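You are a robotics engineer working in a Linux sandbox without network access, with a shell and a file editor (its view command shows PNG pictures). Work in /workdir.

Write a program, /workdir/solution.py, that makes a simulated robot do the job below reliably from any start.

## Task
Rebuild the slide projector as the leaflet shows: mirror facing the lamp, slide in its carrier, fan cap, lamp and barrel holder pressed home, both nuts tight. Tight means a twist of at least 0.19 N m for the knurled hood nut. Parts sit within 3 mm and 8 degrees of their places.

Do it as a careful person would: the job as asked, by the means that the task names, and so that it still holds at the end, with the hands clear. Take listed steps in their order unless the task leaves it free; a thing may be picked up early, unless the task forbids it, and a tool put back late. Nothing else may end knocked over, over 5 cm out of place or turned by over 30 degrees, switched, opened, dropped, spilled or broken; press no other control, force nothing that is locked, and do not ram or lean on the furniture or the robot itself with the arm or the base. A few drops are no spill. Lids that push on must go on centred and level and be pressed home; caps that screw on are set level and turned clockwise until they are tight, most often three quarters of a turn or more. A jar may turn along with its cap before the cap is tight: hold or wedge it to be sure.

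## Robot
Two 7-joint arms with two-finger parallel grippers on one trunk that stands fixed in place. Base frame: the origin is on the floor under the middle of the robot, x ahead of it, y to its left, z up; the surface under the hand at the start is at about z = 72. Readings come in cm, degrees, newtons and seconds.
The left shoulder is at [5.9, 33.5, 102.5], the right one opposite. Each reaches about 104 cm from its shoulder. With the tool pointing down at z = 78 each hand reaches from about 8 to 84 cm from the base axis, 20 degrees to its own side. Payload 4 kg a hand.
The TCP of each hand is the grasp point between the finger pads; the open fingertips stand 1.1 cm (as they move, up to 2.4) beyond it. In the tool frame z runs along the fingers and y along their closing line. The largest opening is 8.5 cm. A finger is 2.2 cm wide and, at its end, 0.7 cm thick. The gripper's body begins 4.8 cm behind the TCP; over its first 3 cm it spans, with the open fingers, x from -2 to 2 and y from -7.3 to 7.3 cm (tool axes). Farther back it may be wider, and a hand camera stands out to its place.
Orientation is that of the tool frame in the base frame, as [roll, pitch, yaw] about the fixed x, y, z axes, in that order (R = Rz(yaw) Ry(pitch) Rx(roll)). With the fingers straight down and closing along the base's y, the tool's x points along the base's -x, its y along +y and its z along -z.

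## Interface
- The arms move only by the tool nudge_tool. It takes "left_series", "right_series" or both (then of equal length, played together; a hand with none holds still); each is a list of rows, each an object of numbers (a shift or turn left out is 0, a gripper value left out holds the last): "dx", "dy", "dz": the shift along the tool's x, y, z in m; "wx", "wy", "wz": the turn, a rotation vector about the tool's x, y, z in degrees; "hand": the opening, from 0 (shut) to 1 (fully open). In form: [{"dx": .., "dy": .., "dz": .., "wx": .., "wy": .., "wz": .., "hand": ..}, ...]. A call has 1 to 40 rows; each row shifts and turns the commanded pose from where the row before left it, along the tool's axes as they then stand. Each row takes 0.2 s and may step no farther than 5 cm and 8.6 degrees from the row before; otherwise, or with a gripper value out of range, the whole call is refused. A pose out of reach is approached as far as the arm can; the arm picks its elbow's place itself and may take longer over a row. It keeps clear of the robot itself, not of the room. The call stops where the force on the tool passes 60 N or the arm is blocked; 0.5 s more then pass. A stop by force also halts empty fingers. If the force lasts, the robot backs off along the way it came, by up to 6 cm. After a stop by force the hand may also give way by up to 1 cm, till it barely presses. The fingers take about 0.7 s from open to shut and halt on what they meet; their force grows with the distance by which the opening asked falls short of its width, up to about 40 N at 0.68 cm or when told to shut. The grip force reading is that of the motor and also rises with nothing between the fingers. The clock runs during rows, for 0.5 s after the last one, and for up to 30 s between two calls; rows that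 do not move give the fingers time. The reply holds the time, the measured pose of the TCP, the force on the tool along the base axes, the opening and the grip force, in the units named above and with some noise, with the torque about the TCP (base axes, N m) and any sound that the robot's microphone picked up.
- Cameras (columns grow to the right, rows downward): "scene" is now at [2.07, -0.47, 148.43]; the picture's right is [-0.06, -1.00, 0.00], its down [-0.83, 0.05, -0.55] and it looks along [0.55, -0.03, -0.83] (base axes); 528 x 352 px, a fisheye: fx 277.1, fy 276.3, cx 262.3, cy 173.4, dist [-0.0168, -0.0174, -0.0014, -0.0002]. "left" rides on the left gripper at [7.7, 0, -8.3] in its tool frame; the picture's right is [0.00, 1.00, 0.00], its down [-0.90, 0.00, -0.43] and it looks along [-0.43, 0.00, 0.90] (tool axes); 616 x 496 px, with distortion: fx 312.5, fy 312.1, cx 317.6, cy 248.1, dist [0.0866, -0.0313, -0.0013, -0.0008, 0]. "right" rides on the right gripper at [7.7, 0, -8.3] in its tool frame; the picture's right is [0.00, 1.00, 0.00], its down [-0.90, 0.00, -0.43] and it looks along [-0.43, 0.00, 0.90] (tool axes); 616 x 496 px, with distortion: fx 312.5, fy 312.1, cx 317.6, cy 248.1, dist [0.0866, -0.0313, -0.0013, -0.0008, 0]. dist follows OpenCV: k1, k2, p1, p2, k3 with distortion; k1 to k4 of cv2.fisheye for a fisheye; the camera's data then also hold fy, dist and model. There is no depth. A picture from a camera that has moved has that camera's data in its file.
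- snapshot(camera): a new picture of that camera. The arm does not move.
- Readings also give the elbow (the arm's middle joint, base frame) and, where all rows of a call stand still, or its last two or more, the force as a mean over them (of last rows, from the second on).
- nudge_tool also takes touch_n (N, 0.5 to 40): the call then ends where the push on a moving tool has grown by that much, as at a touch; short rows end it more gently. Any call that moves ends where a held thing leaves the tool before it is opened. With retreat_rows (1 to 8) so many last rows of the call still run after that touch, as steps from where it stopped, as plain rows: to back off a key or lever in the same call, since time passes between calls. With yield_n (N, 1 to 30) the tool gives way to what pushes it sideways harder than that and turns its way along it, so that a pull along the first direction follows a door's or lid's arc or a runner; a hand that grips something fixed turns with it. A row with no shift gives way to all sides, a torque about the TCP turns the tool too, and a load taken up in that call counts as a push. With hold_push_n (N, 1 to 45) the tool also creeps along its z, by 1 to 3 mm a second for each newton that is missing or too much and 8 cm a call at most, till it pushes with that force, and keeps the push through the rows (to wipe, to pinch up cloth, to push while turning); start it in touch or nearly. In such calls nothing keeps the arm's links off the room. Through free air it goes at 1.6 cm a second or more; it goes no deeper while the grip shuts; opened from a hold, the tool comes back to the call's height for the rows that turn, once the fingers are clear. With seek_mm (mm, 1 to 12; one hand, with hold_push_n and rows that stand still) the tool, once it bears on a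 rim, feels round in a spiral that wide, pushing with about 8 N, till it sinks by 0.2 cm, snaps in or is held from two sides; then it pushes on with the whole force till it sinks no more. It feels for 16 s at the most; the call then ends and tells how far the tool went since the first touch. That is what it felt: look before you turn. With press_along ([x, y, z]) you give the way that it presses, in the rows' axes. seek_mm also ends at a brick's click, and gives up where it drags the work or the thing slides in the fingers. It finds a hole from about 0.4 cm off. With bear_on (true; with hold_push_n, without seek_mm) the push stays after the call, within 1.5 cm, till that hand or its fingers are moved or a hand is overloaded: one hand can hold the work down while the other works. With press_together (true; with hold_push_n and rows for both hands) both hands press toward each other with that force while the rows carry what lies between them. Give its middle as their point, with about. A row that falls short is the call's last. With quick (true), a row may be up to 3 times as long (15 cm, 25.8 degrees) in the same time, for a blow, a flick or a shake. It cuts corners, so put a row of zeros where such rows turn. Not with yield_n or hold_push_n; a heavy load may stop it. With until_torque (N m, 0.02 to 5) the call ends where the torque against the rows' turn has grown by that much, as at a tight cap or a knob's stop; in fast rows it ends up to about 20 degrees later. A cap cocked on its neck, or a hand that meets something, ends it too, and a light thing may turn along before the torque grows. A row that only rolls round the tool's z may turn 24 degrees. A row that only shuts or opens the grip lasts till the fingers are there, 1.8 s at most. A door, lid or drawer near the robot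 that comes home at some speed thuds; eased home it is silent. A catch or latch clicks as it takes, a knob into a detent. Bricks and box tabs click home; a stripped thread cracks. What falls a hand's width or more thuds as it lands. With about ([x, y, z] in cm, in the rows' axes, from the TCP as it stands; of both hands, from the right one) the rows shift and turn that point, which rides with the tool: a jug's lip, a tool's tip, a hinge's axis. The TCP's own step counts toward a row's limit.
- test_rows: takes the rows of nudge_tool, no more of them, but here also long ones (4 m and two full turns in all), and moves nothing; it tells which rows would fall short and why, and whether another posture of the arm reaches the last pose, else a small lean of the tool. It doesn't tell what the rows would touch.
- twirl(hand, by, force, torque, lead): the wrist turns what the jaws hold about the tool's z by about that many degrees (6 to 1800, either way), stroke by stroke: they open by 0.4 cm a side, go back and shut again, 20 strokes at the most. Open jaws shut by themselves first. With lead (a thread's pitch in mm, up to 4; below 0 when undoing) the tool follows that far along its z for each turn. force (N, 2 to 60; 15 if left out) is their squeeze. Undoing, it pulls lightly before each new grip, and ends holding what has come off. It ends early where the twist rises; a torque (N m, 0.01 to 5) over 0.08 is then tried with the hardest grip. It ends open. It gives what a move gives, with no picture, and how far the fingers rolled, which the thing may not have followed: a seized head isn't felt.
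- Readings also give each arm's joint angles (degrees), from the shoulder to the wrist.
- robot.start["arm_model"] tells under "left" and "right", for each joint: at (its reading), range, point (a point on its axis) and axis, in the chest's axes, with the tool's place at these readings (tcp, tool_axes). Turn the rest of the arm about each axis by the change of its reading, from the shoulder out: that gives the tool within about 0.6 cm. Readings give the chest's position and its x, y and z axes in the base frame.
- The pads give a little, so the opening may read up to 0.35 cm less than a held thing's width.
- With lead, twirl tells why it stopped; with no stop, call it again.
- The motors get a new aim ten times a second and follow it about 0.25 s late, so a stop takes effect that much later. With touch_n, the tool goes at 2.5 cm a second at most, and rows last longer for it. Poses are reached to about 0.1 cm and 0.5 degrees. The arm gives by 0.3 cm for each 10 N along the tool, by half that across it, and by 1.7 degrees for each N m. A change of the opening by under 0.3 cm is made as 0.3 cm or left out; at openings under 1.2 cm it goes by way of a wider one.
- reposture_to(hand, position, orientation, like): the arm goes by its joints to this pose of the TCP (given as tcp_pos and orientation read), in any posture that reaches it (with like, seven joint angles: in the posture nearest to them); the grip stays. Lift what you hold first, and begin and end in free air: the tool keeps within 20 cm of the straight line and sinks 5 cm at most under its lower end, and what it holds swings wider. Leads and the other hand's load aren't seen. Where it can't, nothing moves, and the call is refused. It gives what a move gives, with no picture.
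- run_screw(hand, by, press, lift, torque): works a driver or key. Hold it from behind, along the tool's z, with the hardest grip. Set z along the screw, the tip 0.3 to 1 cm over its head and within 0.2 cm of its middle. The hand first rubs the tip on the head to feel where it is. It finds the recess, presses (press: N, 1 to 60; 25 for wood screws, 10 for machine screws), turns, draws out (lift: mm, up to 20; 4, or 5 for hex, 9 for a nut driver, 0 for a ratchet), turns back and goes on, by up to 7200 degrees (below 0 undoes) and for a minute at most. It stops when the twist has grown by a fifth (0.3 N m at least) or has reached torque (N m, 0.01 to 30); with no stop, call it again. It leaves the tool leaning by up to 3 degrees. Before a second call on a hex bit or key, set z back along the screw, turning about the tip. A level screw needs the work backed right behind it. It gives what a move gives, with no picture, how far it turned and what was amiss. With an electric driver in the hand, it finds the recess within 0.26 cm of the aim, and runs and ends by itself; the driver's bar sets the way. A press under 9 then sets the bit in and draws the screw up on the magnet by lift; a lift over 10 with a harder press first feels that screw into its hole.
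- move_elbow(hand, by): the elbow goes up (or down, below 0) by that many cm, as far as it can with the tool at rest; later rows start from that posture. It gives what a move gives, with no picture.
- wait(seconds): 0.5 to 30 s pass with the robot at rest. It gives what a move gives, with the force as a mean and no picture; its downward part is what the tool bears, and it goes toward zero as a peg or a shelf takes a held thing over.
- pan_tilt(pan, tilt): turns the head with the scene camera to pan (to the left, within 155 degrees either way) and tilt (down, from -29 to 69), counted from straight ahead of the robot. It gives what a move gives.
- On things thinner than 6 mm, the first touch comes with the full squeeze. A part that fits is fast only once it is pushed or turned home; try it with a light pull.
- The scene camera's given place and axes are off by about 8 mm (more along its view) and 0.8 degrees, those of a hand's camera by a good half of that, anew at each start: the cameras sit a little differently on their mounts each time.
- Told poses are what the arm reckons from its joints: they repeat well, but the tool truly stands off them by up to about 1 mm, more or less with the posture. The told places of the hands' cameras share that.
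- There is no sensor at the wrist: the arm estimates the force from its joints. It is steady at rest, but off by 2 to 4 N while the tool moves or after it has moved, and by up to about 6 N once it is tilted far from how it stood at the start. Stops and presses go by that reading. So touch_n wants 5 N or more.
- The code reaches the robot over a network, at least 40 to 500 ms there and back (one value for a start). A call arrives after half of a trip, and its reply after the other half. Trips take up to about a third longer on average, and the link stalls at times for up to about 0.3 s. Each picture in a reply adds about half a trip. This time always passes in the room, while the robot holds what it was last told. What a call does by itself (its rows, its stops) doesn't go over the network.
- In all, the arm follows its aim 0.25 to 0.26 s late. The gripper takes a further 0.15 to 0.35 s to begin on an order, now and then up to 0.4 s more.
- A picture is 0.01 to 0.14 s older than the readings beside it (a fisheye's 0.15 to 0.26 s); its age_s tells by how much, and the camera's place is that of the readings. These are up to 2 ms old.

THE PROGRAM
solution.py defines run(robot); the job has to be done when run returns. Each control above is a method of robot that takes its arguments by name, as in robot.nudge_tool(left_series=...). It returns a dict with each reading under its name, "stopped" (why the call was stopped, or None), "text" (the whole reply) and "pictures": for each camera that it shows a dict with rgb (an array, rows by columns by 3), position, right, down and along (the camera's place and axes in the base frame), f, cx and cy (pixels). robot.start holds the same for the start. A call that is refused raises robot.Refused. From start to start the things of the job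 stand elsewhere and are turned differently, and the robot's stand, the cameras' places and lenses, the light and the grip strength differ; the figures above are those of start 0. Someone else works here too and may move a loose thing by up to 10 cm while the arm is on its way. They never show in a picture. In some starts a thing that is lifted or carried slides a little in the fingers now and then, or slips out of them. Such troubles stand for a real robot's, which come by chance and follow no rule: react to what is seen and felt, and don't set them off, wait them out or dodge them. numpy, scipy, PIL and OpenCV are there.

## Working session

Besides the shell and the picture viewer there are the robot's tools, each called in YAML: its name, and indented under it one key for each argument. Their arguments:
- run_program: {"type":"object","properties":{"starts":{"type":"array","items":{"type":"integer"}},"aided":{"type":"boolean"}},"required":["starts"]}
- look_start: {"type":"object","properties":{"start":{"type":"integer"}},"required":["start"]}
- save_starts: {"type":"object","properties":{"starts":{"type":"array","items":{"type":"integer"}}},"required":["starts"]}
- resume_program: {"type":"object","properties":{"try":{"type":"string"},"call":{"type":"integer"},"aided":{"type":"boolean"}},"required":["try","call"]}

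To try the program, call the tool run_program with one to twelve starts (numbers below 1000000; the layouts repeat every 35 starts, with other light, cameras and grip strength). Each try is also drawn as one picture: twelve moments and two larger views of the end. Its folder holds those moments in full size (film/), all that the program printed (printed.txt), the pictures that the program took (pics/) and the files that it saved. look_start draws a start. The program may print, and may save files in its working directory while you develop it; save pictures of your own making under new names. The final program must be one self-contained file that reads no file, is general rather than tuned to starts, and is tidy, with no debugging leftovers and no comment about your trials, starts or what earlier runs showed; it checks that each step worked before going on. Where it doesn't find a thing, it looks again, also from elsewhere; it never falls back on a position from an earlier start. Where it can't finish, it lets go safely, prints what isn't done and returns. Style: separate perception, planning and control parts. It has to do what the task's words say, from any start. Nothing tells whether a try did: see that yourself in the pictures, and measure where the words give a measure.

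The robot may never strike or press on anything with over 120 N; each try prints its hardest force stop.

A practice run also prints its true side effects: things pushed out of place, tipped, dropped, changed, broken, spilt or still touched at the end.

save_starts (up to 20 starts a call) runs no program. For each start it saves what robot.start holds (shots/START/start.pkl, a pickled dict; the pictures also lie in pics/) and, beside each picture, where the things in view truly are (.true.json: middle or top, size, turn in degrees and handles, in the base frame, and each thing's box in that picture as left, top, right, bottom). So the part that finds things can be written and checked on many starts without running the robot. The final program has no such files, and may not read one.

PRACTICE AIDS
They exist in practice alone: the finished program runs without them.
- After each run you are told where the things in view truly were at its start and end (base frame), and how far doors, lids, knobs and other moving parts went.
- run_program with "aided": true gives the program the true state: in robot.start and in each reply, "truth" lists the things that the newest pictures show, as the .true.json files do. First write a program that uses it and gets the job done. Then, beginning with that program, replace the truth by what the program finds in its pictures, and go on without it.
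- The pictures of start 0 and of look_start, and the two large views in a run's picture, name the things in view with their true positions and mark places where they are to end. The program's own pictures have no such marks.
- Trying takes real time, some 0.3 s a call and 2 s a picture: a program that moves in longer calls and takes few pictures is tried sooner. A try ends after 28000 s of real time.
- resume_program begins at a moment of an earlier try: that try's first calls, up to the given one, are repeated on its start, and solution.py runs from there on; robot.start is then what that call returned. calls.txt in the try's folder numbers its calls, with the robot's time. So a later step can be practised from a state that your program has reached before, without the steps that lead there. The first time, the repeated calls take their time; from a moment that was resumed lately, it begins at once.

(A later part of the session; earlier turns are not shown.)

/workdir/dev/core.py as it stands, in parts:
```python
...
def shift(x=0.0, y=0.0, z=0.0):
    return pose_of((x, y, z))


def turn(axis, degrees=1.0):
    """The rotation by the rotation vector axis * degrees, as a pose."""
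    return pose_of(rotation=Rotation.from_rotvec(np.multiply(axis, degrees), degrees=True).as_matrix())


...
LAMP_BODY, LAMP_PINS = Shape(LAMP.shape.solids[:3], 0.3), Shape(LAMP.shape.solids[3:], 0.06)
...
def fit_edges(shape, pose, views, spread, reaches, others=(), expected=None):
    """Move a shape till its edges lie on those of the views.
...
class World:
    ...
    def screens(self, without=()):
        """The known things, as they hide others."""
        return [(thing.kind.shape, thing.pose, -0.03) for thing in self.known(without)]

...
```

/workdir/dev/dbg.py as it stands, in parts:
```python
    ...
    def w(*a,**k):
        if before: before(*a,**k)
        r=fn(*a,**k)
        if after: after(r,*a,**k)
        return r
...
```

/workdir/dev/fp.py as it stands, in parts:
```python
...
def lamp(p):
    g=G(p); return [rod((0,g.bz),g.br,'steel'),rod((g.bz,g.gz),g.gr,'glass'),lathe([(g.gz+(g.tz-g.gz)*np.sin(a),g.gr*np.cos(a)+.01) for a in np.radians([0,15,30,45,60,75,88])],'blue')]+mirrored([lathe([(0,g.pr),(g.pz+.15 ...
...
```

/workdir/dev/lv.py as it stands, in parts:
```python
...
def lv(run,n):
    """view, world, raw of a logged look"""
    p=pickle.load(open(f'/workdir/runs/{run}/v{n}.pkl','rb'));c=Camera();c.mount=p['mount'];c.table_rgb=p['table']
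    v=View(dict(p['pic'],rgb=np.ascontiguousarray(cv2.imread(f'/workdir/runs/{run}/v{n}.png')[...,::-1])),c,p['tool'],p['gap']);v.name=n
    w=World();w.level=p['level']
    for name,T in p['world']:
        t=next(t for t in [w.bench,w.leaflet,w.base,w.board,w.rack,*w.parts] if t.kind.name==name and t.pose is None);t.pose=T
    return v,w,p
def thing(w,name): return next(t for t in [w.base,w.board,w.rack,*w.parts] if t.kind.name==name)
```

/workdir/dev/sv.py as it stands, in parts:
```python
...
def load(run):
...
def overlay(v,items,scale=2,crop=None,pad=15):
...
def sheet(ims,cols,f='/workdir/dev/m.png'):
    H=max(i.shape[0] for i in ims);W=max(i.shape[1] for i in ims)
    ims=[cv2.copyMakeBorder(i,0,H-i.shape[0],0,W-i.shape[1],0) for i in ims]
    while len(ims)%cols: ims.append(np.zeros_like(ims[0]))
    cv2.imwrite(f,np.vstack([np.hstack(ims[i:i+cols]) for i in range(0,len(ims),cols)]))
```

```bash
cd /workdir; cat src/90_job.py; cat dev/dbg.py; cat dev/lg.sh dev/st.sh
```

```text
# ======================================================================================
# The job
# ======================================================================================

@dataclass(frozen=True, eq=False)
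class Step:
    kind: Kind
    seat: np.ndarray        # the part's pose in the frame of the base
    depth: float            # how far above its seat it meets its guides
    slack: float = 0.25     # how far above its seat it may stop before it is let go
    finish: str = None      # "press" or "screw"


STEPS = (Step(WHEEL, shift(FAN_X, 0, 4.2), 3.3),
         Step(CAP, shift(FAN_X, 0, 6.7), 0.8, 0.45, "press"),
         Step(LAMP, shift(LAMP_X, 0, 4.31), 1.0, 0.65, "press"),
         Step(MIRROR, shift(MIRROR_X, 0, OPTICAL_AXIS), 2.0, 0.35),
         Step(BRASS_LENS, shift(BRASS_X, 0, OPTICAL_AXIS), 2.0, 0.35),
         Step(GREEN_FILTER, shift(GREEN_X, 0, OPTICAL_AXIS), 2.0, 0.35),
         Step(STEEL_LENS, shift(STEEL_X, 0, OPTICAL_AXIS), 2.0, 0.35),
         Step(HOOD, shift(-4.28, 0, DECK), 7.6, 0.35),
         Step(NUT, shift(POST_X, POST_Y, 10.85), 1.0, 0.88, "screw"),
         Step(NUT, shift(POST_X, -POST_Y, 10.85), 1.0, 0.88, "screw"),
         Step(CARRIER, shift(CARRIER_X, 0, DECK), 2.2, 0.35),
         Step(SLIDE, shift(CARRIER_X, 0, 6.4), 3.8, 0.35),
         Step(BARREL, shift(8.62, 0, OPTICAL_AXIS) @ turn(Y, 90), 1.3),
         Step(HOLDER, shift(CRADLE_X, 0, 4.99), 1.2, 0.75, "press"))
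MOST_MOVES, MOST_SETBACKS = 14, 6       # for one step


def misfit(part, goal):
    """The shift and the angle by which a part is off its goal."""
    if part.kind.folds > 2:
        angle = angle_between(part.pose[:3, 2], goal[:3, 2])
    else:
        angle = min(apart(part.pose @ alike, goal)[1] for alike in part.kind.alike)
    return part.middle - apply(goal, part.kind.shape.middle), angle


def make_fast(rig, arm, part, goal, step):
    """Let go of a part that is in its seat, having screwed it tight first or pressing it home afterwards."""
    part.carrier = rig.world.base
    if step.finish == "screw":
        part.fast = tighten(arm)
    if arm is not None:
        arm.straight(arm.pose)
        let_go(arm)
    if step.finish is not None:
        part.pose = goal
    if step.finish == "press":
        part.fast = press_home(rig, part, goal)


def advance(rig, part, step):
    """Look at the part and do the next thing it needs; tells whether it needs nothing more."""
    world = rig.world
    if world.base.doubted:
        rig.relocate(world.base)
    rig.locate(part)
    goal = world.base.pose @ step.seat
    offset, angle = misfit(part, goal)
    if np.linalg.norm(offset) < 0.3 and angle < 7 and (part.fast or step.finish is None):
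        part.pose, part.carrier = goal, world.base
        return True
    begun = step.finish is not None and np.linalg.norm(offset[:2]) < 0.3 and offset[2] < step.slack + 0.1 and angle < 12
    if begun and step.finish == "press":
        make_fast(rig, None, part, goal, step)
        return False
    if begun:
        part.pose = raised(goal, offset[2])
    transfer, final = plan_transfer(rig.arms, world, part, goal, step.finish == "screw")
    if transfer is None:
        raise Setback(f"there is no way to take hold of the {part.kind.name}")
    grasp(rig, part, transfer)
    if not begun:
        lift(transfer.arm, world)
        if not final:
            set_down(rig, transfer.arm, transfer.goal)
            return False
        insert(rig, transfer.arm, transfer.goal, step)
    make_fast(rig, transfer.arm, part, transfer.goal, step)
    return False


def persist(rig, attempt):
    """Repeat the attempt, clearing the hands after each setback, till it tells that it is done."""
    setbacks = 0
    for _ in range(MOST_MOVES):
        try:
            if attempt():
                return True
        except Setback as setback:
            print(f"Setback: {setback}.")
            for arm in rig.arms:
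                if not arm.parked:
                    clear_hand(rig, arm)
            setbacks += 1
            if setbacks == MOST_SETBACKS:
                break
    return False


def run(robot):
    rig, steps = Rig(robot), list(STEPS)
    parts = list(rig.world.parts)
    try:
        going = persist(rig, rig.get_bearings)
        while going and steps:
            part = next(part for part in parts if part.kind is steps[0].kind)
            going = persist(rig, lambda: advance(rig, part, steps[0]))
            if going:
                parts.remove(part)
                steps.pop(0)
        for arm in rig.arms:
            rig.park(arm)
    except Setback as setback:
        print(f"Stopped: {setback}.")
    print("Not done: " + ", ".join(step.kind.name for step in steps) + "." if steps else "The projector is rebuilt.")


# ---------------- dev only ----------------
import time as _time, pickle as _pickle, traceback as _tb
np.set_printoptions(suppress=True,linewidth=200,precision=2)
_LOG=open('log.txt','w',buffering=1);_S={'n':0,'t':0,'truth':{},'v':0,'t0':_time.time()}
def _log(*a): print('[%d %.0f]'%(_S['n'],_S['t']),*a,file=_LOG)
def _p6(T): return np.r_[T[:3,3],rotation_vector(T)].round(2)
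_call=Arm.call
def _logged_call(self,control,aim,**k):
    before=self.pose;r=_call(self,control,aim,**k);_S['n']+=1;_S['t']=self.reply['t']
    opts={a:b for a,b in k.items() if a not in('left_series','right_series','position','orientation','like','hand','press_along')}
    rows=k.get(self.side+'_series',[])
    if rows!=[{}] or opts: _log('   ',self.side[0],control[:6],len(rows),opts or '','d',(self.pose-before)[:3,3].round(2),'miss',None if aim is None else offset_between(aim,self.pose).round(2),'F',self.reading('contact_force'),'gap',self.gap,(self.stopped or '').split(': ')[-1][:60],*['%s=%s'%(a,b) for a,b in self.reply.items() if a not in _S['keys'] and 'allow' not in a and 'stopped' not in a and ('mean' not in a or 'hold_push_n' in k) and (self.side in a or not a.startswith(('left','right')))])
    if control=='twirl': _log('      TEXT',[l for l in self.reply['text'].split('\n') if not l.startswith(('left_','right_','chest','head','t:'))])
    return r
Arm.call=_logged_call
def _look(self):
    self.rows([{}],self.aim);o=self.robot.snapshot(camera=self.side);_S['n']+=1;pic=o['pictures'][self.side]
    v=View(pic,self.camera,self.pose,self.gap);v.name=_S['n']
    cv2.imwrite('v%d.png'%v.name,pic['rgb'][...,::-1])
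    _pickle.dump(dict(pic={k:x for k,x in pic.items() if k!='rgb'},side=self.side,tool=self.pose,gap=self.gap,truth=o.get('truth'),mount=self.camera.mount,table=self.camera.table_rgb,load=self.load and self.load.kind.name,hold=self.hold,level=_S['w'].level,
        world=[(t.kind.name,t.pose) for t in [_S['w'].bench]+_S['w'].known()]),open('v%d.pkl'%v.name,'wb'))
    _S['truth']=o.get('truth') or [];return v
Arm.look=_look
_NAMES={'projector base':'projector base','lens rack':'lens rack','fan wheel':'fan wheel','fan cap':'fan cap','lamp':'projector lamp','mirror':'lamp mirror','slide':'colour slide','hood':'lamp hood','hood nut':'knurled hood nut','parts board':'projector parts board'}
def _terr(kind,pose):
    c=apply(pose,kind.shape.middle);L=[np.array(t['centre'])-c for t in _S['truth'] if t['name']==_NAMES.get(kind.name,kind.name)]
    return 'true-fit %s'%min(L,key=np.linalg.norm).round(2) if L else ''
def _f(f): return 'sup %.2f seen %d col %.2f ft %.1f m %.2f'%(f.support,f.seen,f.colours,f.footing,f.merit)
def _wrap(name,after=None,before=None,owner=None):
    fn=getattr(owner,name) if owner else globals()[name]
    def w(*a,**k):
        if before: before(*a,**k)
        r=fn(*a,**k)
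        if after: after(r,*a,**k)
        return r
    setattr(owner,name,w) if owner else globals().__setitem__(name,w)
def _ln(T): return 'lean %.0f cam %+.1f hd %.0f'%(angle_between(T[:3,2],-Z),T[2,0],np.degrees(np.arctan2(T[1,0],T[0,0])))
_wrap('search',lambda f,th,V,*a,**k:_log(' search',th.kind.name,_f(f),None if f.pose is None else _p6(f.pose)))
_wrap('search_rack',lambda f,th,V,*a,**k:_log(' rack',th.kind.name,_f(f)))
_wrap('fit_in_hand',lambda f,p,h,v,w:_log('  hand v%d'%v.name,_f(f),offset_between(h,f.pose).round(2),_terr(p.kind,v.tool@f.pose)))
_wrap('disc_contrast',lambda r,th,f,*a:r is not None and _log(' contrast %.2f'%r,(inverse(th.pose)@f)[:3,2].round()))
_wrap('reverse',lambda *a:_log(' REVERSED'))
_wrap('plan_transfer',lambda r,arms,w,p,*a:_log(' plan',r[1],r[0] and (r[0].arm.side,round(r[0].cost,1),r[0].width,_ln(r[0].start@inverse(r[0].hold)),_ln(r[0].goal@inverse(r[0].hold)))))
_wrap('misfit',lambda r,p,g:_log(' located',p.kind.name,_p6(p.pose),'off goal',r[0].round(2),'%.1f'%r[1],_terr(p.kind,p.pose)))
_wrap('advance',before=lambda rig,p,s:_log('==',p.kind.name,'real %.0f'%(_time.time()-_S['t0'])))
for _n in('grasp','insert','set_down','press_home','clear_hand','let_go'): _wrap(_n,before=lambda *a,_n=_n:_log(' -',_n))
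_wrap('press_home',lambda r,*a:_log('  pressed',r))
_wrap('let_go',before=lambda arm,*a:_log('  part in base frame',_p6(inverse(_S['w'].base.pose)@arm.pose@arm.hold)))
_wrap('push_down',before=lambda arm,*a,**k:arm.load and _log('  part in base frame',_p6(inverse(_S['w'].base.pose)@arm.pose@arm.hold)))
_fe=fit_edges
def fit_edges(shape,pose,views,spread,*a,**k):
    f=_fe(shape,pose,views,spread,*a,**k)
    if shape is BASE.shape and views[0].load: _log('  base',_f(f),offset_between(pose,f.pose).round(2))
    return f
_rf=refine
def refine(th,pose,views,w,spread=None):
    import sys
    f=_rf(th,pose,views,w,spread)
    if sys._getframe(1).f_code.co_name in('grasp','locate'): _log('  refine',[v.name for v in views],_f(f),offset_between(pose,f.pose).round(2))
    return f
_wrap('fit_near',lambda f,th,pl,V,w:len(V)<3 and _log('  near',_f(f),None if f.pose is None else _p6(f.pose)))
_si=Setback.__init__
Setback.__init__=lambda s,*a:(_log('!! SETBACK',*a),_si(s,*a))[1]
_wrap('__init__',lambda r,rig,robot:_S.update(w=rig.world,keys=set(robot.start)),owner=Rig)
_run=run
def run(robot):
    try: _run(robot)
    except Exception: _log(_tb.format_exc());print(_tb.format_exc()[-600:])
    _log('END real %.0f'%(_time.time()-_S['t0']))

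import os as _os
def _save(rig,p,s):
    w=rig.world;T=[w.bench,w.leaflet,w.base,w.board,w.rack,*w.parts]
    _pickle.dump(dict(things=[(t.pose,T.index(t.carrier) if t.carrier else None) for t in T],fast=[t.fast for t in T],level=w.level,step=STEPS.index(s),start=_S['start'],
        arms=[(a.camera.mount,a.camera.table_rgb,a.parked) for a in rig.arms]),open('state%d.pkl'%_S['n'],'wb'))
_wrap('advance',before=_save)
_fp=advance
def advance(rig,p,s): return True if STEPS.index(s)<_S.get('skip',0) else _fp(rig,p,s)
_run2=run
def run(robot):
    global STEPS
    if robot.start['t']>0:
        tr,n=open('/workdir/dev/resume.txt').read().split();st=_pickle.load(open('/workdir/runs/%s/state%s.pkl'%(tr,n),'rb'));_S['n']=int(n)
        for k,v in st['start'].items(): robot.start.setdefault(k,v)
        def gb(rig):
            w=rig.world;T=[w.bench,w.leaflet,w.base,w.board,w.rack,*w.parts];w.level=st['level']
            for t,(p,c) in zip(T,st['things']): t.pose,t.carrier=p,None if c is None else T[c]
            for a,x in zip(rig.arms,st['arms']): a.camera.mount,a.camera.table_rgb,a.parked=x
            for t,f in zip(T,st.get('fast',[])): t.fast=f
            return True
        Rig.get_bearings=gb;_S['skip']=st['step']
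    _S['start']={k:v for k,v in robot.start.items() if k in('arm_model','chest position','chest axes')}
    _run2(robot)
#!/bin/bash
# lg.sh run [from-pattern] : compact log
grep -v "^\[[0-9]* [0-9]*\]     [lr] \(repost\|nudge_\) [0-9]*  d.*gap [0-9.]* *$" /workdir/runs/$1/log.txt | awk -v p="$2" 'p==""||$0~p{f=1} f' | sed 's/np.float64//g;s/  */ /g;s/the force on the tool changed.*/touch/' | cut -c1-${3:-230}
#!/bin/bash
# st.sh prefix : setbacks and end of each run
for d in /workdir/runs/$1*; do echo "## $(basename $d) $(tail -n1 $d/log.txt | cut -c1-80)"; awk '/\] == /{s=$0;sub(/.*== /,"",s);sub(/ real.*/,"",s)} /SETBACK|Error|seek_mm/{l=$0; if(l~/seek_mm/) l=$1 " " $2 " seek"; print "   " s ": " substr(l,1,110)}' $d/log.txt | head -${2:-12}; done
```

```bash
cd /workdir; cat > dev/nb.py <<'E'
import json,glob,numpy as np,collections
np.set_printoptions(suppress=True,linewidth=200,precision=1)
D=collections.defaultdict(list)
for s in range(35):
    T={}
    for f in glob.glob(f'shots/{s}/pics/*.true.json'):
        j=json.load(open(f)); j=j if isinstance(j,list) else j.get('things',j)
        for t in j: T.setdefault(t['name'],[]).append(t)
    if s==0: print(list(T), T['projector base'][0])
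    b=np.array(T['projector base'][0]['centre'])
    for n,L in T.items():
        seen=[]
        for t in L:
            c=np.array(t['centre'])
            if any(np.linalg.norm(c-x)<.01 for x in seen): continue
            seen.append(c)
            D[n].append((s,-(c[1]-b[1]),c[0]-b[0],c[2]-72,t.get('size'),t.get('turn',t.get('yaw'))))
for n,L in D.items():
    A=np.array([l[1:4] for l in L])
    if abs(A[:,0]).mean()>38: print(n,len(L),'min',A.min(0),'max',A.max(0),'med',np.median(A,0),L[0][4],L[0][5])
E
python3 dev/nb.py
```

```text
['lamp mirror', 'brass-framed lens', 'green heat filter', 'steel-framed lens', 'fan wheel', 'slide carrier', 'colour slide', 'lens barrel', 'lamp hood', 'fan cap', 'projector lamp', 'barrel holder', 'knurled hood nut', 'projector base', 'lens rack'] {'name': 'projector base', 'centre': [54.3, -3.3, 77.9], 'size': [29.5, 11.6, 11.8], 'yaw': -90.0, 'tilt': 0, 'foot_top_z': [72.0, 83.7], 'box': [213, 143, 302, 187]}Traceback (most recent call last):
  File "/workdir/dev/nb.py", line 10, in <module>
    b=np.array(T['projector base'][0]['centre'])
               ~^^^^^^^^^^^^^^^^^^
KeyError: 'projector base'
```

```bash
cd /workdir; dev/lg.sh 024_start20 "== lamp" 200 | awk '/== mirror/{exit} {print}' | grep -v "base sup\|nudge_" | cut -c1-170 | head -120
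```

```text
[126 304] == lamp real 238
[134 320] refine [131, 134] sup 0.77 seen 772 col 0.63 ft 1.0 m 0.78 [-0.02 0.04 -0.08 0.45 1.15 0.55]
[134 320] near sup 0.77 seen 772 col 0.63 ft 1.0 m 0.78 [ 53.05 -40.23 73.09 -70.54 46.6 98.29]
[134 320] located lamp [ 53.05 -40.23 73.09 -40.59 -63.99 -56.41] off goal [ -2.39 -38.43 -4.8 ] 75.5 true-fit [-0.04 -0.06 0.01]
[134 320] plan True ('right', (5.6), (2.3), 'lean 27 cam +0.5 hd -66', 'lean 45 cam -0.7 hd -90')
[134 320] - grasp
[137 338] refine [137] sup 0.82 seen 448 col 0.64 ft 1.0 m 0.79 [-0.01 -0.01 -0.01 -0.09 -0.06 0.32]
[144 349] hand v144 sup 0.77 seen 504 col 0.66 ft 1.0 m 0.75 [-0.02 -0. -0.01 -0.04 -0.05 0.04] true-fit [ 0.03 -0.03 0.04]
[144 349] - insert
[149 360] hand v149 sup 0.77 seen 492 col 0.30 ft 1.0 m 0.55 [ 0. 0.03 0. -0.13 -0.05 0.13] true-fit [-0.07 -0.02 -0.01]
[152 363] hand v152 sup 0.85 seen 495 col 0.36 ft 1.0 m 0.65 [ 0.01 -0. 0.01 -0.07 -0.04 0.08] true-fit [-0.06 0.01 -0.08]
[154 367] part in base frame [ -3.47 -0.04 5.3 -0.42 -0.44 -179.93]
[158 373] hand v158 sup 0.87 seen 493 col 0.38 ft 1.0 m 0.68 [-0.04 -0.01 -0.02 0.02 -0.04 -0.01] true-fit [-0.03 0.01 -0.01]
[160 376] part in base frame [ -3.59 0.07 5.31 -0.17 -0.42 -179.73]
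[164 382] hand v164 sup 0.81 seen 499 col 0.37 ft 1.0 m 0.63 [-0.03 0. -0.02 0. 0.07 0. ] true-fit [-0.04 -0.08 -0.06]
[166 386] part in base frame [ -3.22 0.04 5.36 -0.07 -0.2 -179.78]
[170 391] hand v170 sup 0.82 seen 495 col 0.42 ft 1.0 m 0.67 [ 0. 0. -0. 0.02 0.06 -0.01] true-fit [-0.07 -0.1 -0.05]
[172 395] part in base frame [ -3.51 -0.1 5.36 -0.12 -0.06 -175.25]
[176 400] hand v176 sup 0.79 seen 495 col 0.35 ft 1.0 m 0.60 [ 0. -0. -0. 0. 0.06 0. ] true-fit [-0.07 -0.12 -0.06]
[178 404] part in base frame [ -3.44 0.1 5.33 -0.12 0.17 175.11]
[182 409] hand v182 sup 0.85 seen 495 col 0.45 ft 1.0 m 0.72 [ 0. -0. 0. 0.04 0.04 -0.03] true-fit [-0.08 -0.01 -0.06]
[184 413] part in base frame [ -3.52 -0.03 5.35 0.03 0.13 -179.84]
[188 419] hand v188 sup 0.81 seen 495 col 0.35 ft 1.0 m 0.62 [-0. -0.01 0. 0.03 -0.06 -0.02] true-fit [-0.03 -0.03 -0.02]
[190 423] part in base frame [ -3.29 0.15 5.32 0.72 0.07 -179.97]
[194 428] hand v194 sup 0.83 seen 499 col 0.36 ft 1.0 m 0.64 [-0. 0. 0. 0.01 -0.05 0.01] true-fit [-0.04 -0.04 -0.04]
[196 432] part in base frame [ -3.55 0.07 5.32 -0.31 0.38 -175.19]
[200 437] hand v200 sup 0.78 seen 495 col 0.40 ft 1.0 m 0.63 [-0. -0. 0. -0. -0.06 0.01] true-fit [-0.02 -0.05 -0.02]
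[202 441] part in base frame [ -3.61 0.07 5.33 -0.08 -0.37 174.9 ]
[206 447] hand v206 sup 0.83 seen 499 col 0.48 ft 1.0 m 0.73 [-0.02 0. -0.01 0.05 0.05 -0.04] true-fit [-0.01 -0.11 -0.05]
[208 451] part in base frame [ -3.27 -0.02 5.35 0.01 -0.51 -175.27]
[212 456] hand v212 sup 0.85 seen 495 col 0.37 ft 1.0 m 0.66 [0. 0. 0. 0.01 0.04 0. ] true-fit [-0.06 -0.04 -0.06]
[214 460] part in base frame [ -3.3 0. 5.35 0.25 -0.15 174.89]
[218 465] hand v218 sup 0.84 seen 496 col 0.39 ft 1.0 m 0.66 [-0. -0. -0. 0.01 0.05 -0. ] true-fit [-0.02 -0.07 -0.05]
[220 469] part in base frame [ -3.55 -0.12 5.33 0.35 -0.16 179.79]
[224 474] hand v224 sup 0.88 seen 496 col 0.38 ft 1.0 m 0.69 [ 0. -0. 0. 0.04 -0.02 -0.03] true-fit [-0.04 -0.1 -0.09]
[226 478] part in base frame [ -3.67 0.18 5.32 -0.26 -0.02 179.92]
[230 484] hand v230 sup 0.89 seen 499 col 0.44 ft 1.0 m 0.74 [-0. 0. -0. 0.01 -0.01 0.01] true-fit [-0. -0.06 -0.03]
[232 487] part in base frame [ -3.3 -0.19 5.35 -0.41 -0.02 179.91]
[236 493] hand v236 sup 0.87 seen 496 col 0.35 ft 1.0 m 0.66 [-0. 0. -0. 0. 0.02 0.01] true-fit [ 0. -0.09 -0.04]
[238 496] part in base frame [ -3.25 0.14 5.35 0.12 0.12 -179.97]
[242 502] hand v242 sup 0.87 seen 492 col 0.32 ft 1.0 m 0.64 [-0. -0. -0. 0.01 0.01 0. ] true-fit [-0.02 0.01 -0.06]
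[242 502] !! SETBACK the lamp does not go in
[242 502] - clear_hand
[243 504] - set_down
[248 514] hand v248 sup 0.81 seen 499 col 0.68 ft 1.0 m 0.80 [ 0. -0. 0. 0.04 0.01 -0.03] true-fit [ 0.09 -0.04 0.05]
[250 519] part in base frame [ -4.12 -14.37 1.09 100.99 41.76 -101.08]
[250 519] - let_go
[252 523] == lamp real 370
[259 544] refine [256, 259] sup 0.77 seen 958 col 0.63 ft 1.0 m 0.80 [ 0.17 0.13 0.11 -1.36 1.51 0.27]
[259 544] near sup 0.80 seen 938 col 0.63 ft 1.0 m 0.83 [ 40.34 1.01 73.23 -63.71 -64.21 -0.71]
[259 544] located lamp [ 40.34 1.01 73.21 -63.39 -63.88 -0.71] off goal [-15.83 2.45 -5.41] 119.4 true-fit [-0.02 -0.04 -0.01]
[259 544] plan True ('right', (8.2), (2.3), 'lean 45 cam +0.7 hd -41', 'lean 45 cam -0.7 hd -130')
[259 544] - grasp
[264 565] refine [264] sup 0.77 seen 449 col 0.66 ft 1.0 m 0.75 [-0.05 -0.01 -0.01 0.06 0.1 -0.17]
[271 576] hand v271 sup 0.78 seen 482 col 0.69 ft 1.0 m 0.76 [-0. -0.01 -0. 0.05 0. -0.06] true-fit [ 0.07 -0.01 -0.1 ]
[271 576] - insert
[276 592] hand v276 sup 0.79 seen 480 col 0.56 ft 1.0 m 0.74 [-0.01 -0.01 -0.01 0.07 0. -0.07] true-fit [-0.02 0.03 -0.05]
[279 596] hand v279 sup 0.78 seen 480 col 0.52 ft 1.0 m 0.71 [ 0.01 -0. 0. 0.03 0.03 -0.02] true-fit [ 0.03 0.11 -0.1 ]
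[281 600] part in base frame [-3.46 0.07 5.37 0.03 0.24 0.13]
[285 605] hand v285 sup 0.76 seen 480 col 0.55 ft 1.0 m 0.70 [-0.01 0. -0.01 -0. 0.04 0. ] true-fit [ 0.04 0.12 -0.09]
[287 609] part in base frame [-3.49 0.09 5.36 0.16 -0.05 -0.16]
[291 615] hand v291 sup 0.74 seen 482 col 0.53 ft 1.0 m 0.68 [-0. 0. -0. 0.01 0.04 -0.01] true-fit [-0.02 0.1 -0.06]
[293 618] part in base frame [-3.31 -0.16 5.39 0.01 -0.36 0.07]
[297 624] hand v297 sup 0.74 seen 479 col 0.46 ft 1.0 m 0.63 [-0. -0. -0. 0.01 0.03 -0.01] true-fit [-0.02 0.06 -0.08]
[299 628] part in base frame [-3.44 0.03 5.4 0.14 -0.11 4.64]
[303 633] hand v303 sup 0.74 seen 479 col 0.42 ft 1.0 m 0.60 [-0. 0.01 -0. -0.02 0.04 0.02] true-fit [ 0.01 0.02 -0.06]
[305 637] part in base frame [-3.37 -0.01 5.39 0. -0.22 -5.06]
[309 643] hand v309 sup 0.68 seen 479 col 0.60 ft 1.0 m 0.67 [ 0. 0. -0. -0. 0.03 0. ] true-fit [ 0.04 0.07 -0.1 ]
[311 646] part in base frame [-3.4 -0.07 5.4 0.18 -0.12 -0.13]
[315 652] hand v315 sup 0.75 seen 479 col 0.44 ft 1.0 m 0.63 [-0. 0. -0. 0. 0.03 0. ] true-fit [ 0.02 0.03 -0.1 ]
[317 655] part in base frame [-3.38 0.18 5.39 0.23 -0.07 0.26]
[321 661] hand v321 sup 0.72 seen 479 col 0.51 ft 1.0 m 0.65 [-0. 0. -0. 0.04 0.03 -0.04] true-fit [-0. 0.09 -0.1 ]
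[323 664] part in base frame [-3.51 0.06 5.4 0.16 0.34 5.02]
[327 670] hand v327 sup 0.73 seen 478 col 0.42 ft 1.0 m 0.60 [ 0. -0. -0. -0.02 0.04 0.02] true-fit [-0.06 0.08 -0.08]
[329 674] part in base frame [-3.58 0.07 5.38 0.08 0.35 -4.91]
[333 679] hand v333 sup 0.68 seen 479 col 0.60 ft 1.0 m 0.67 [ 0. 0. -0. -0.01 0.03 0. ] true-fit [-0.05 0.04 -0.07]
[335 683] part in base frame [-3.22 -0.17 5.4 -0.61 -0.03 4.97]
[339 688] hand v339 sup 0.69 seen 478 col 0.39 ft 1.0 m 0.55 [ 0. -0. -0. 0.01 0.04 -0.01] true-fit [ 0.02 0.05 -0.1 ]
[341 692] part in base frame [-3.28 -0.2 5.5 -0.32 -0.18 -4.98]
[345 698] hand v345 sup 0.71 seen 491 col 0.65 ft 1.0 m 0.69 [ 0.09 -0. 0.06 -0.03 0.03 0.03] true-fit [-0.02 0.08 -0.1 ]
[347 701] part in base frame [-3.57 -0.17 5.38 0.31 0.16 0.23]
[351 707] hand v351 sup 0.76 seen 482 col 0.56 ft 1.0 m 0.71 [-0. -0. -0. -0.02 0.03 0.02] true-fit [ 0.03 0.13 -0.07]
[353 710] part in base frame [-3.51 0.14 5.38 0.08 0.05 0.11]
[357 716] hand v357 sup 0.74 seen 482 col 0.55 ft 1.0 m 0.68 [ 0. 0. -0. 0.01 0.04 -0.01] true-fit [ 0.04 0.13 -0.07]
[359 719] part in base frame [-3.31 -0.21 5.4 -0.42 -0.23 0.12]
[363 725] hand v363 sup 0.73 seen 482 col 0.46 ft 1.0 m 0.62 [ 0. -0. -0. -0.02 0.04 0.02] true-fit [ 0.03 0.07 -0.1 ]
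[365 728] part in base frame [-3.19 -0.05 5.4 -0.24 -0.3 -0.19]
[369 734] hand v369 sup 0.73 seen 480 col 0.53 ft 1.0 m 0.67 [-0.01 0. -0.01 0.04 0.04 -0.04] true-fit [-0.04 0.03 -0.08]
[369 734] !! SETBACK the lamp does not go in
[369 734] - clear_hand
[370 736] - set_down
[371 737] !! SETBACK the robot refused a move (it found no way there; nothing moved)
[371 737] !! SETBACK the robot refused a move (it found no way there; nothing moved)
[377 754] hand v377 sup 0.75 seen 482 col 0.76 ft 1.0 m 0.73 [-0. 0. -0. -0.03 0.01 0.04] true-fit [-0.06 0.02 -0.14]
[379 759] part in base frame [ -7.43 -17.59 1.28 -97.95 0.17 -69.52]
[379 759] - let_go
[381 762] == lamp real 518
[388 779] refine [385, 388] sup 0.69 seen 992 col 0.61 ft 1.0 m 0.72 [ 0.14 0.27 -0.05 -0.3 2.3 -0.2 ]
[388 779] near sup 0.73 seen 1015 col 0.63 ft 1.0 m 0.75 [ 37.08 4.47 73.21 34.99 85.95 -35.88]
[388 779] located lamp [ 37.08 4.47 73.17 34.7 85.23 -36.06] off goal [-15.84 2.64 -5.44] 98.1 true-fit [ 0. -0.04 0.03]
[388 779] plan True ('right', (7.3), (2.3), 'lean 30 cam -0.5 hd -46', 'lean 60 cam +0.9 hd 90')
[388 779] - grasp
[392 788] refine [392] sup 0.76 seen 422 col 0.44 ft 1.0 m 0.63 [ 0.04 -0.01 0.02 0.42 0.33 -0.16]
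[399 799] hand v399 sup 0.70 seen 401 col 0.48 ft 1.0 m 0.59 [-0.02 0. -0.02 -0.02 -0.04 -0.04] true-fit [-0.01 0.03 0.01]
[399 799] - insert
[404 815] hand v404 sup 0.72 seen 384 col 0.50 ft 1.0 m 0.62 [ 0.03 0.01 0.02 -0.02 -0.15 -0.03] true-fit [-0.02 -0.04 -0.07]
[407 818] hand v407 sup 0.75 seen 390 col 0.52 ft 1.0 m 0.66 [-0.01 0. -0.01 -0.02 -0.12 -0.02] true-fit [-0.02 -0.03 -0.04]
[409 822] part in base frame [-3.43 0.05 5.22 0.03 0.04 -0.15]
[412 829] part in base frame [-3.44 0.03 4.33 0.28 0.64 0.12]
[412 829] - let_go
[414 833] - press_home
[422 851] pressed True
[422 851] == lamp real 559
[429 869] refine [426, 429] sup 0.74 seen 719 col 0.60 ft 1.0 m 0.75 [ 0.01 0.09 0.08 1.48 1.72 -4.51]
[429 869] located lamp [ 54.55 0.28 76.39 -0.23 2.48 -94.44] off goal [0.06 0.03 0.05] 5.0 true-fit [-0.02 -0.02 -0.08]
```

```bash
cd /workdir; cat dev/lv.py dev/sv.py; sed -i "s/    b=np.array(T\['projector base'\]/    if 'projector base' not in T: continue\n&/" dev/nb.py; python3 dev/nb.py | tail -n +2; ls runs/024_start20 | grep -v "^v\|^state"
```

```text
from sv import *
KN={k.name:k for k in (BENCH,LEAFLET,BASE,BOARD,RACK,HOOD,*PLATES,WHEEL,CARRIER,HOLDER,LAMP,BARREL,CAP,NUT)}
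def lv(run,n):
    """view, world, raw of a logged look"""
    p=pickle.load(open(f'/workdir/runs/{run}/v{n}.pkl','rb'));c=Camera();c.mount=p['mount'];c.table_rgb=p['table']
    v=View(dict(p['pic'],rgb=np.ascontiguousarray(cv2.imread(f'/workdir/runs/{run}/v{n}.png')[...,::-1])),c,p['tool'],p['gap']);v.name=n
    w=World();w.level=p['level']
    for name,T in p['world']:
        t=next(t for t in [w.bench,w.leaflet,w.base,w.board,w.rack,*w.parts] if t.kind.name==name and t.pose is None);t.pose=T
    return v,w,p
def thing(w,name): return next(t for t in [w.base,w.board,w.rack,*w.parts] if t.kind.name==name)
import pickle,glob,sys,time,os
from core import *
np.set_printoptions(suppress=True,linewidth=170)
def load(run):
    out={};truth={}
    for h in 'rl':
        cam=Camera();V=[]
        for f in sorted(glob.glob(f'/workdir/runs/{run}/{h}[sc][0-9].pkl')):
            p=pickle.load(open(f,'rb'));v=View(p,cam,p['read'],8.51);v.name=f[-7:-4];v.read=p.get('read');V.append(v)
            for t in p['truth']:
                L=truth.setdefault(t['name'],[])
                if not any(np.allclose(t['centre'],u['centre'],atol=.3) for u in L): L.append(t)
        out[h]=V
    return out,truth
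RUNS=[f'010_start{i}' for i in (8,29,6,14,15,20)]
def overlay(v,items,scale=2,crop=None,pad=15):
    im=(255*(v.rgb[...,::-1]/255.)**.7).astype(np.uint8)
    px=np.vstack([v.project(apply(T,Contour(v,s,T,[v.fingers]).points)) for s,T in items]+[np.zeros((0,2))])
    lo,hi=np.zeros(2,int),v.size
    if crop:
        c=np.vstack([v.project(apply(T,s.corners)) for s,T in items]);c=c[c[:,0]>-99]
        if len(c):
            lo=np.clip(c.min(0)-pad,0,v.size-20).astype(int);hi=np.clip(c.max(0)+pad,lo+20,v.size).astype(int)
        scale=crop/max(hi-lo)
    im=cv2.resize(im[lo[1]:hi[1],lo[0]:hi[0]],None,fx=scale,fy=scale,interpolation=cv2.INTER_CUBIC)
    for q in (px-lo+.5)*scale-.5: cv2.circle(im,(int(round(q[0]*8)),int(round(q[1]*8))),5,(0,255,0),-1,cv2.LINE_AA,3)
    return im
def sheet(ims,cols,f='/workdir/dev/m.png'):
    H=max(i.shape[0] for i in ims);W=max(i.shape[1] for i in ims)
    ims=[cv2.copyMakeBorder(i,0,H-i.shape[0],0,W-i.shape[1],0) for i in ims]
    while len(ims)%cols: ims.append(np.zeros_like(ims[0]))
    cv2.imwrite(f,np.vstack([np.hstack(ims[i:i+cols]) for i in range(0,len(ims),cols)]))
lock lever 7 min [-45.6  -5.3   2.1] max [-45.6  -5.3   2.1] med [-45.6  -5.3   2.1] [3.5, 1.8, 2.3] -90.0
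calls.txt
film
film.png
log.txt
pics
printed.txt
solution.py
```

```bash
cd /workdir/dev; cat > t9.py <<'E'
from lv import *
ims=[]
for a,b,p6 in ((131,134,[53.05,-40.23,73.09,-40.59,-63.99,-56.41]),(256,259,[40.34,1.01,73.21,-63.39,-63.88,-0.71]),(385,388,[37.08,4.47,73.17,34.7,85.23,-36.06])):
    V=[lv('024_start20',n)[0] for n in (a,b)];w=lv('024_start20',b)[1];lamp=thing(w,'lamp')
    lamp.pose=shift(*p6[:3])@turn(p6[3:])
    sc=[]
    for angle in range(0,180,6):
        pose=lamp.pose@turn(Z,angle);s=[]
        for view in V:
            fit=fit_edges(LAMP_PINS,pose,[view],(0.03,0.03,0.03,0.01,0.01,0.01),(2,),[(LAMP_BODY,pose,0.02),*w.screens([lamp])])
            s.append(fit.support*fit.seen/(fit.seen+15))
        sc.append(s)
    print((np.array(sc).T*100).astype(int))
    for v in V:
        im=overlay(v,[(LAMP_PINS,lamp.pose)],crop=400,pad=25);ims.append(im)
sheet(ims,4)
E
python3 t9.py
```

```text
[[40 33 23 20 21 21 15  8  9 12 11  8  4  2  1  2  4  4  3  2  0  0  5 15 12  9 19 18 13 26]
 [25 23 26 28 22  7 18 15  4  2  3 14 22 14  7  8 10  9  9 17 17 12  7 10 11 17 13 14 15 22]]
[[77 78 66 43 26 32 39 26 15 33 29  7  1  1  3 10 26 33 29 23 35 31 45 50 59 76 77 73 71 72]
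 [38 20  4 16 32 18 19 29 19 17 25 29 25 18 14 17 20 21 20 19 16 18 28 36 35 28 30 38 26 21]]
[[49 40 28 23 21 21 21 22 23 28 35 46 54 42 28 29 25 26 28 18  5  3 20 29 21 19 33 35 39 46]
 [73 61 45 31 45 40 36 35 26  7 24 22 36 35 20 48 45 23 40 70 74 57 42 33 29 31 32 37 46 61]]
```

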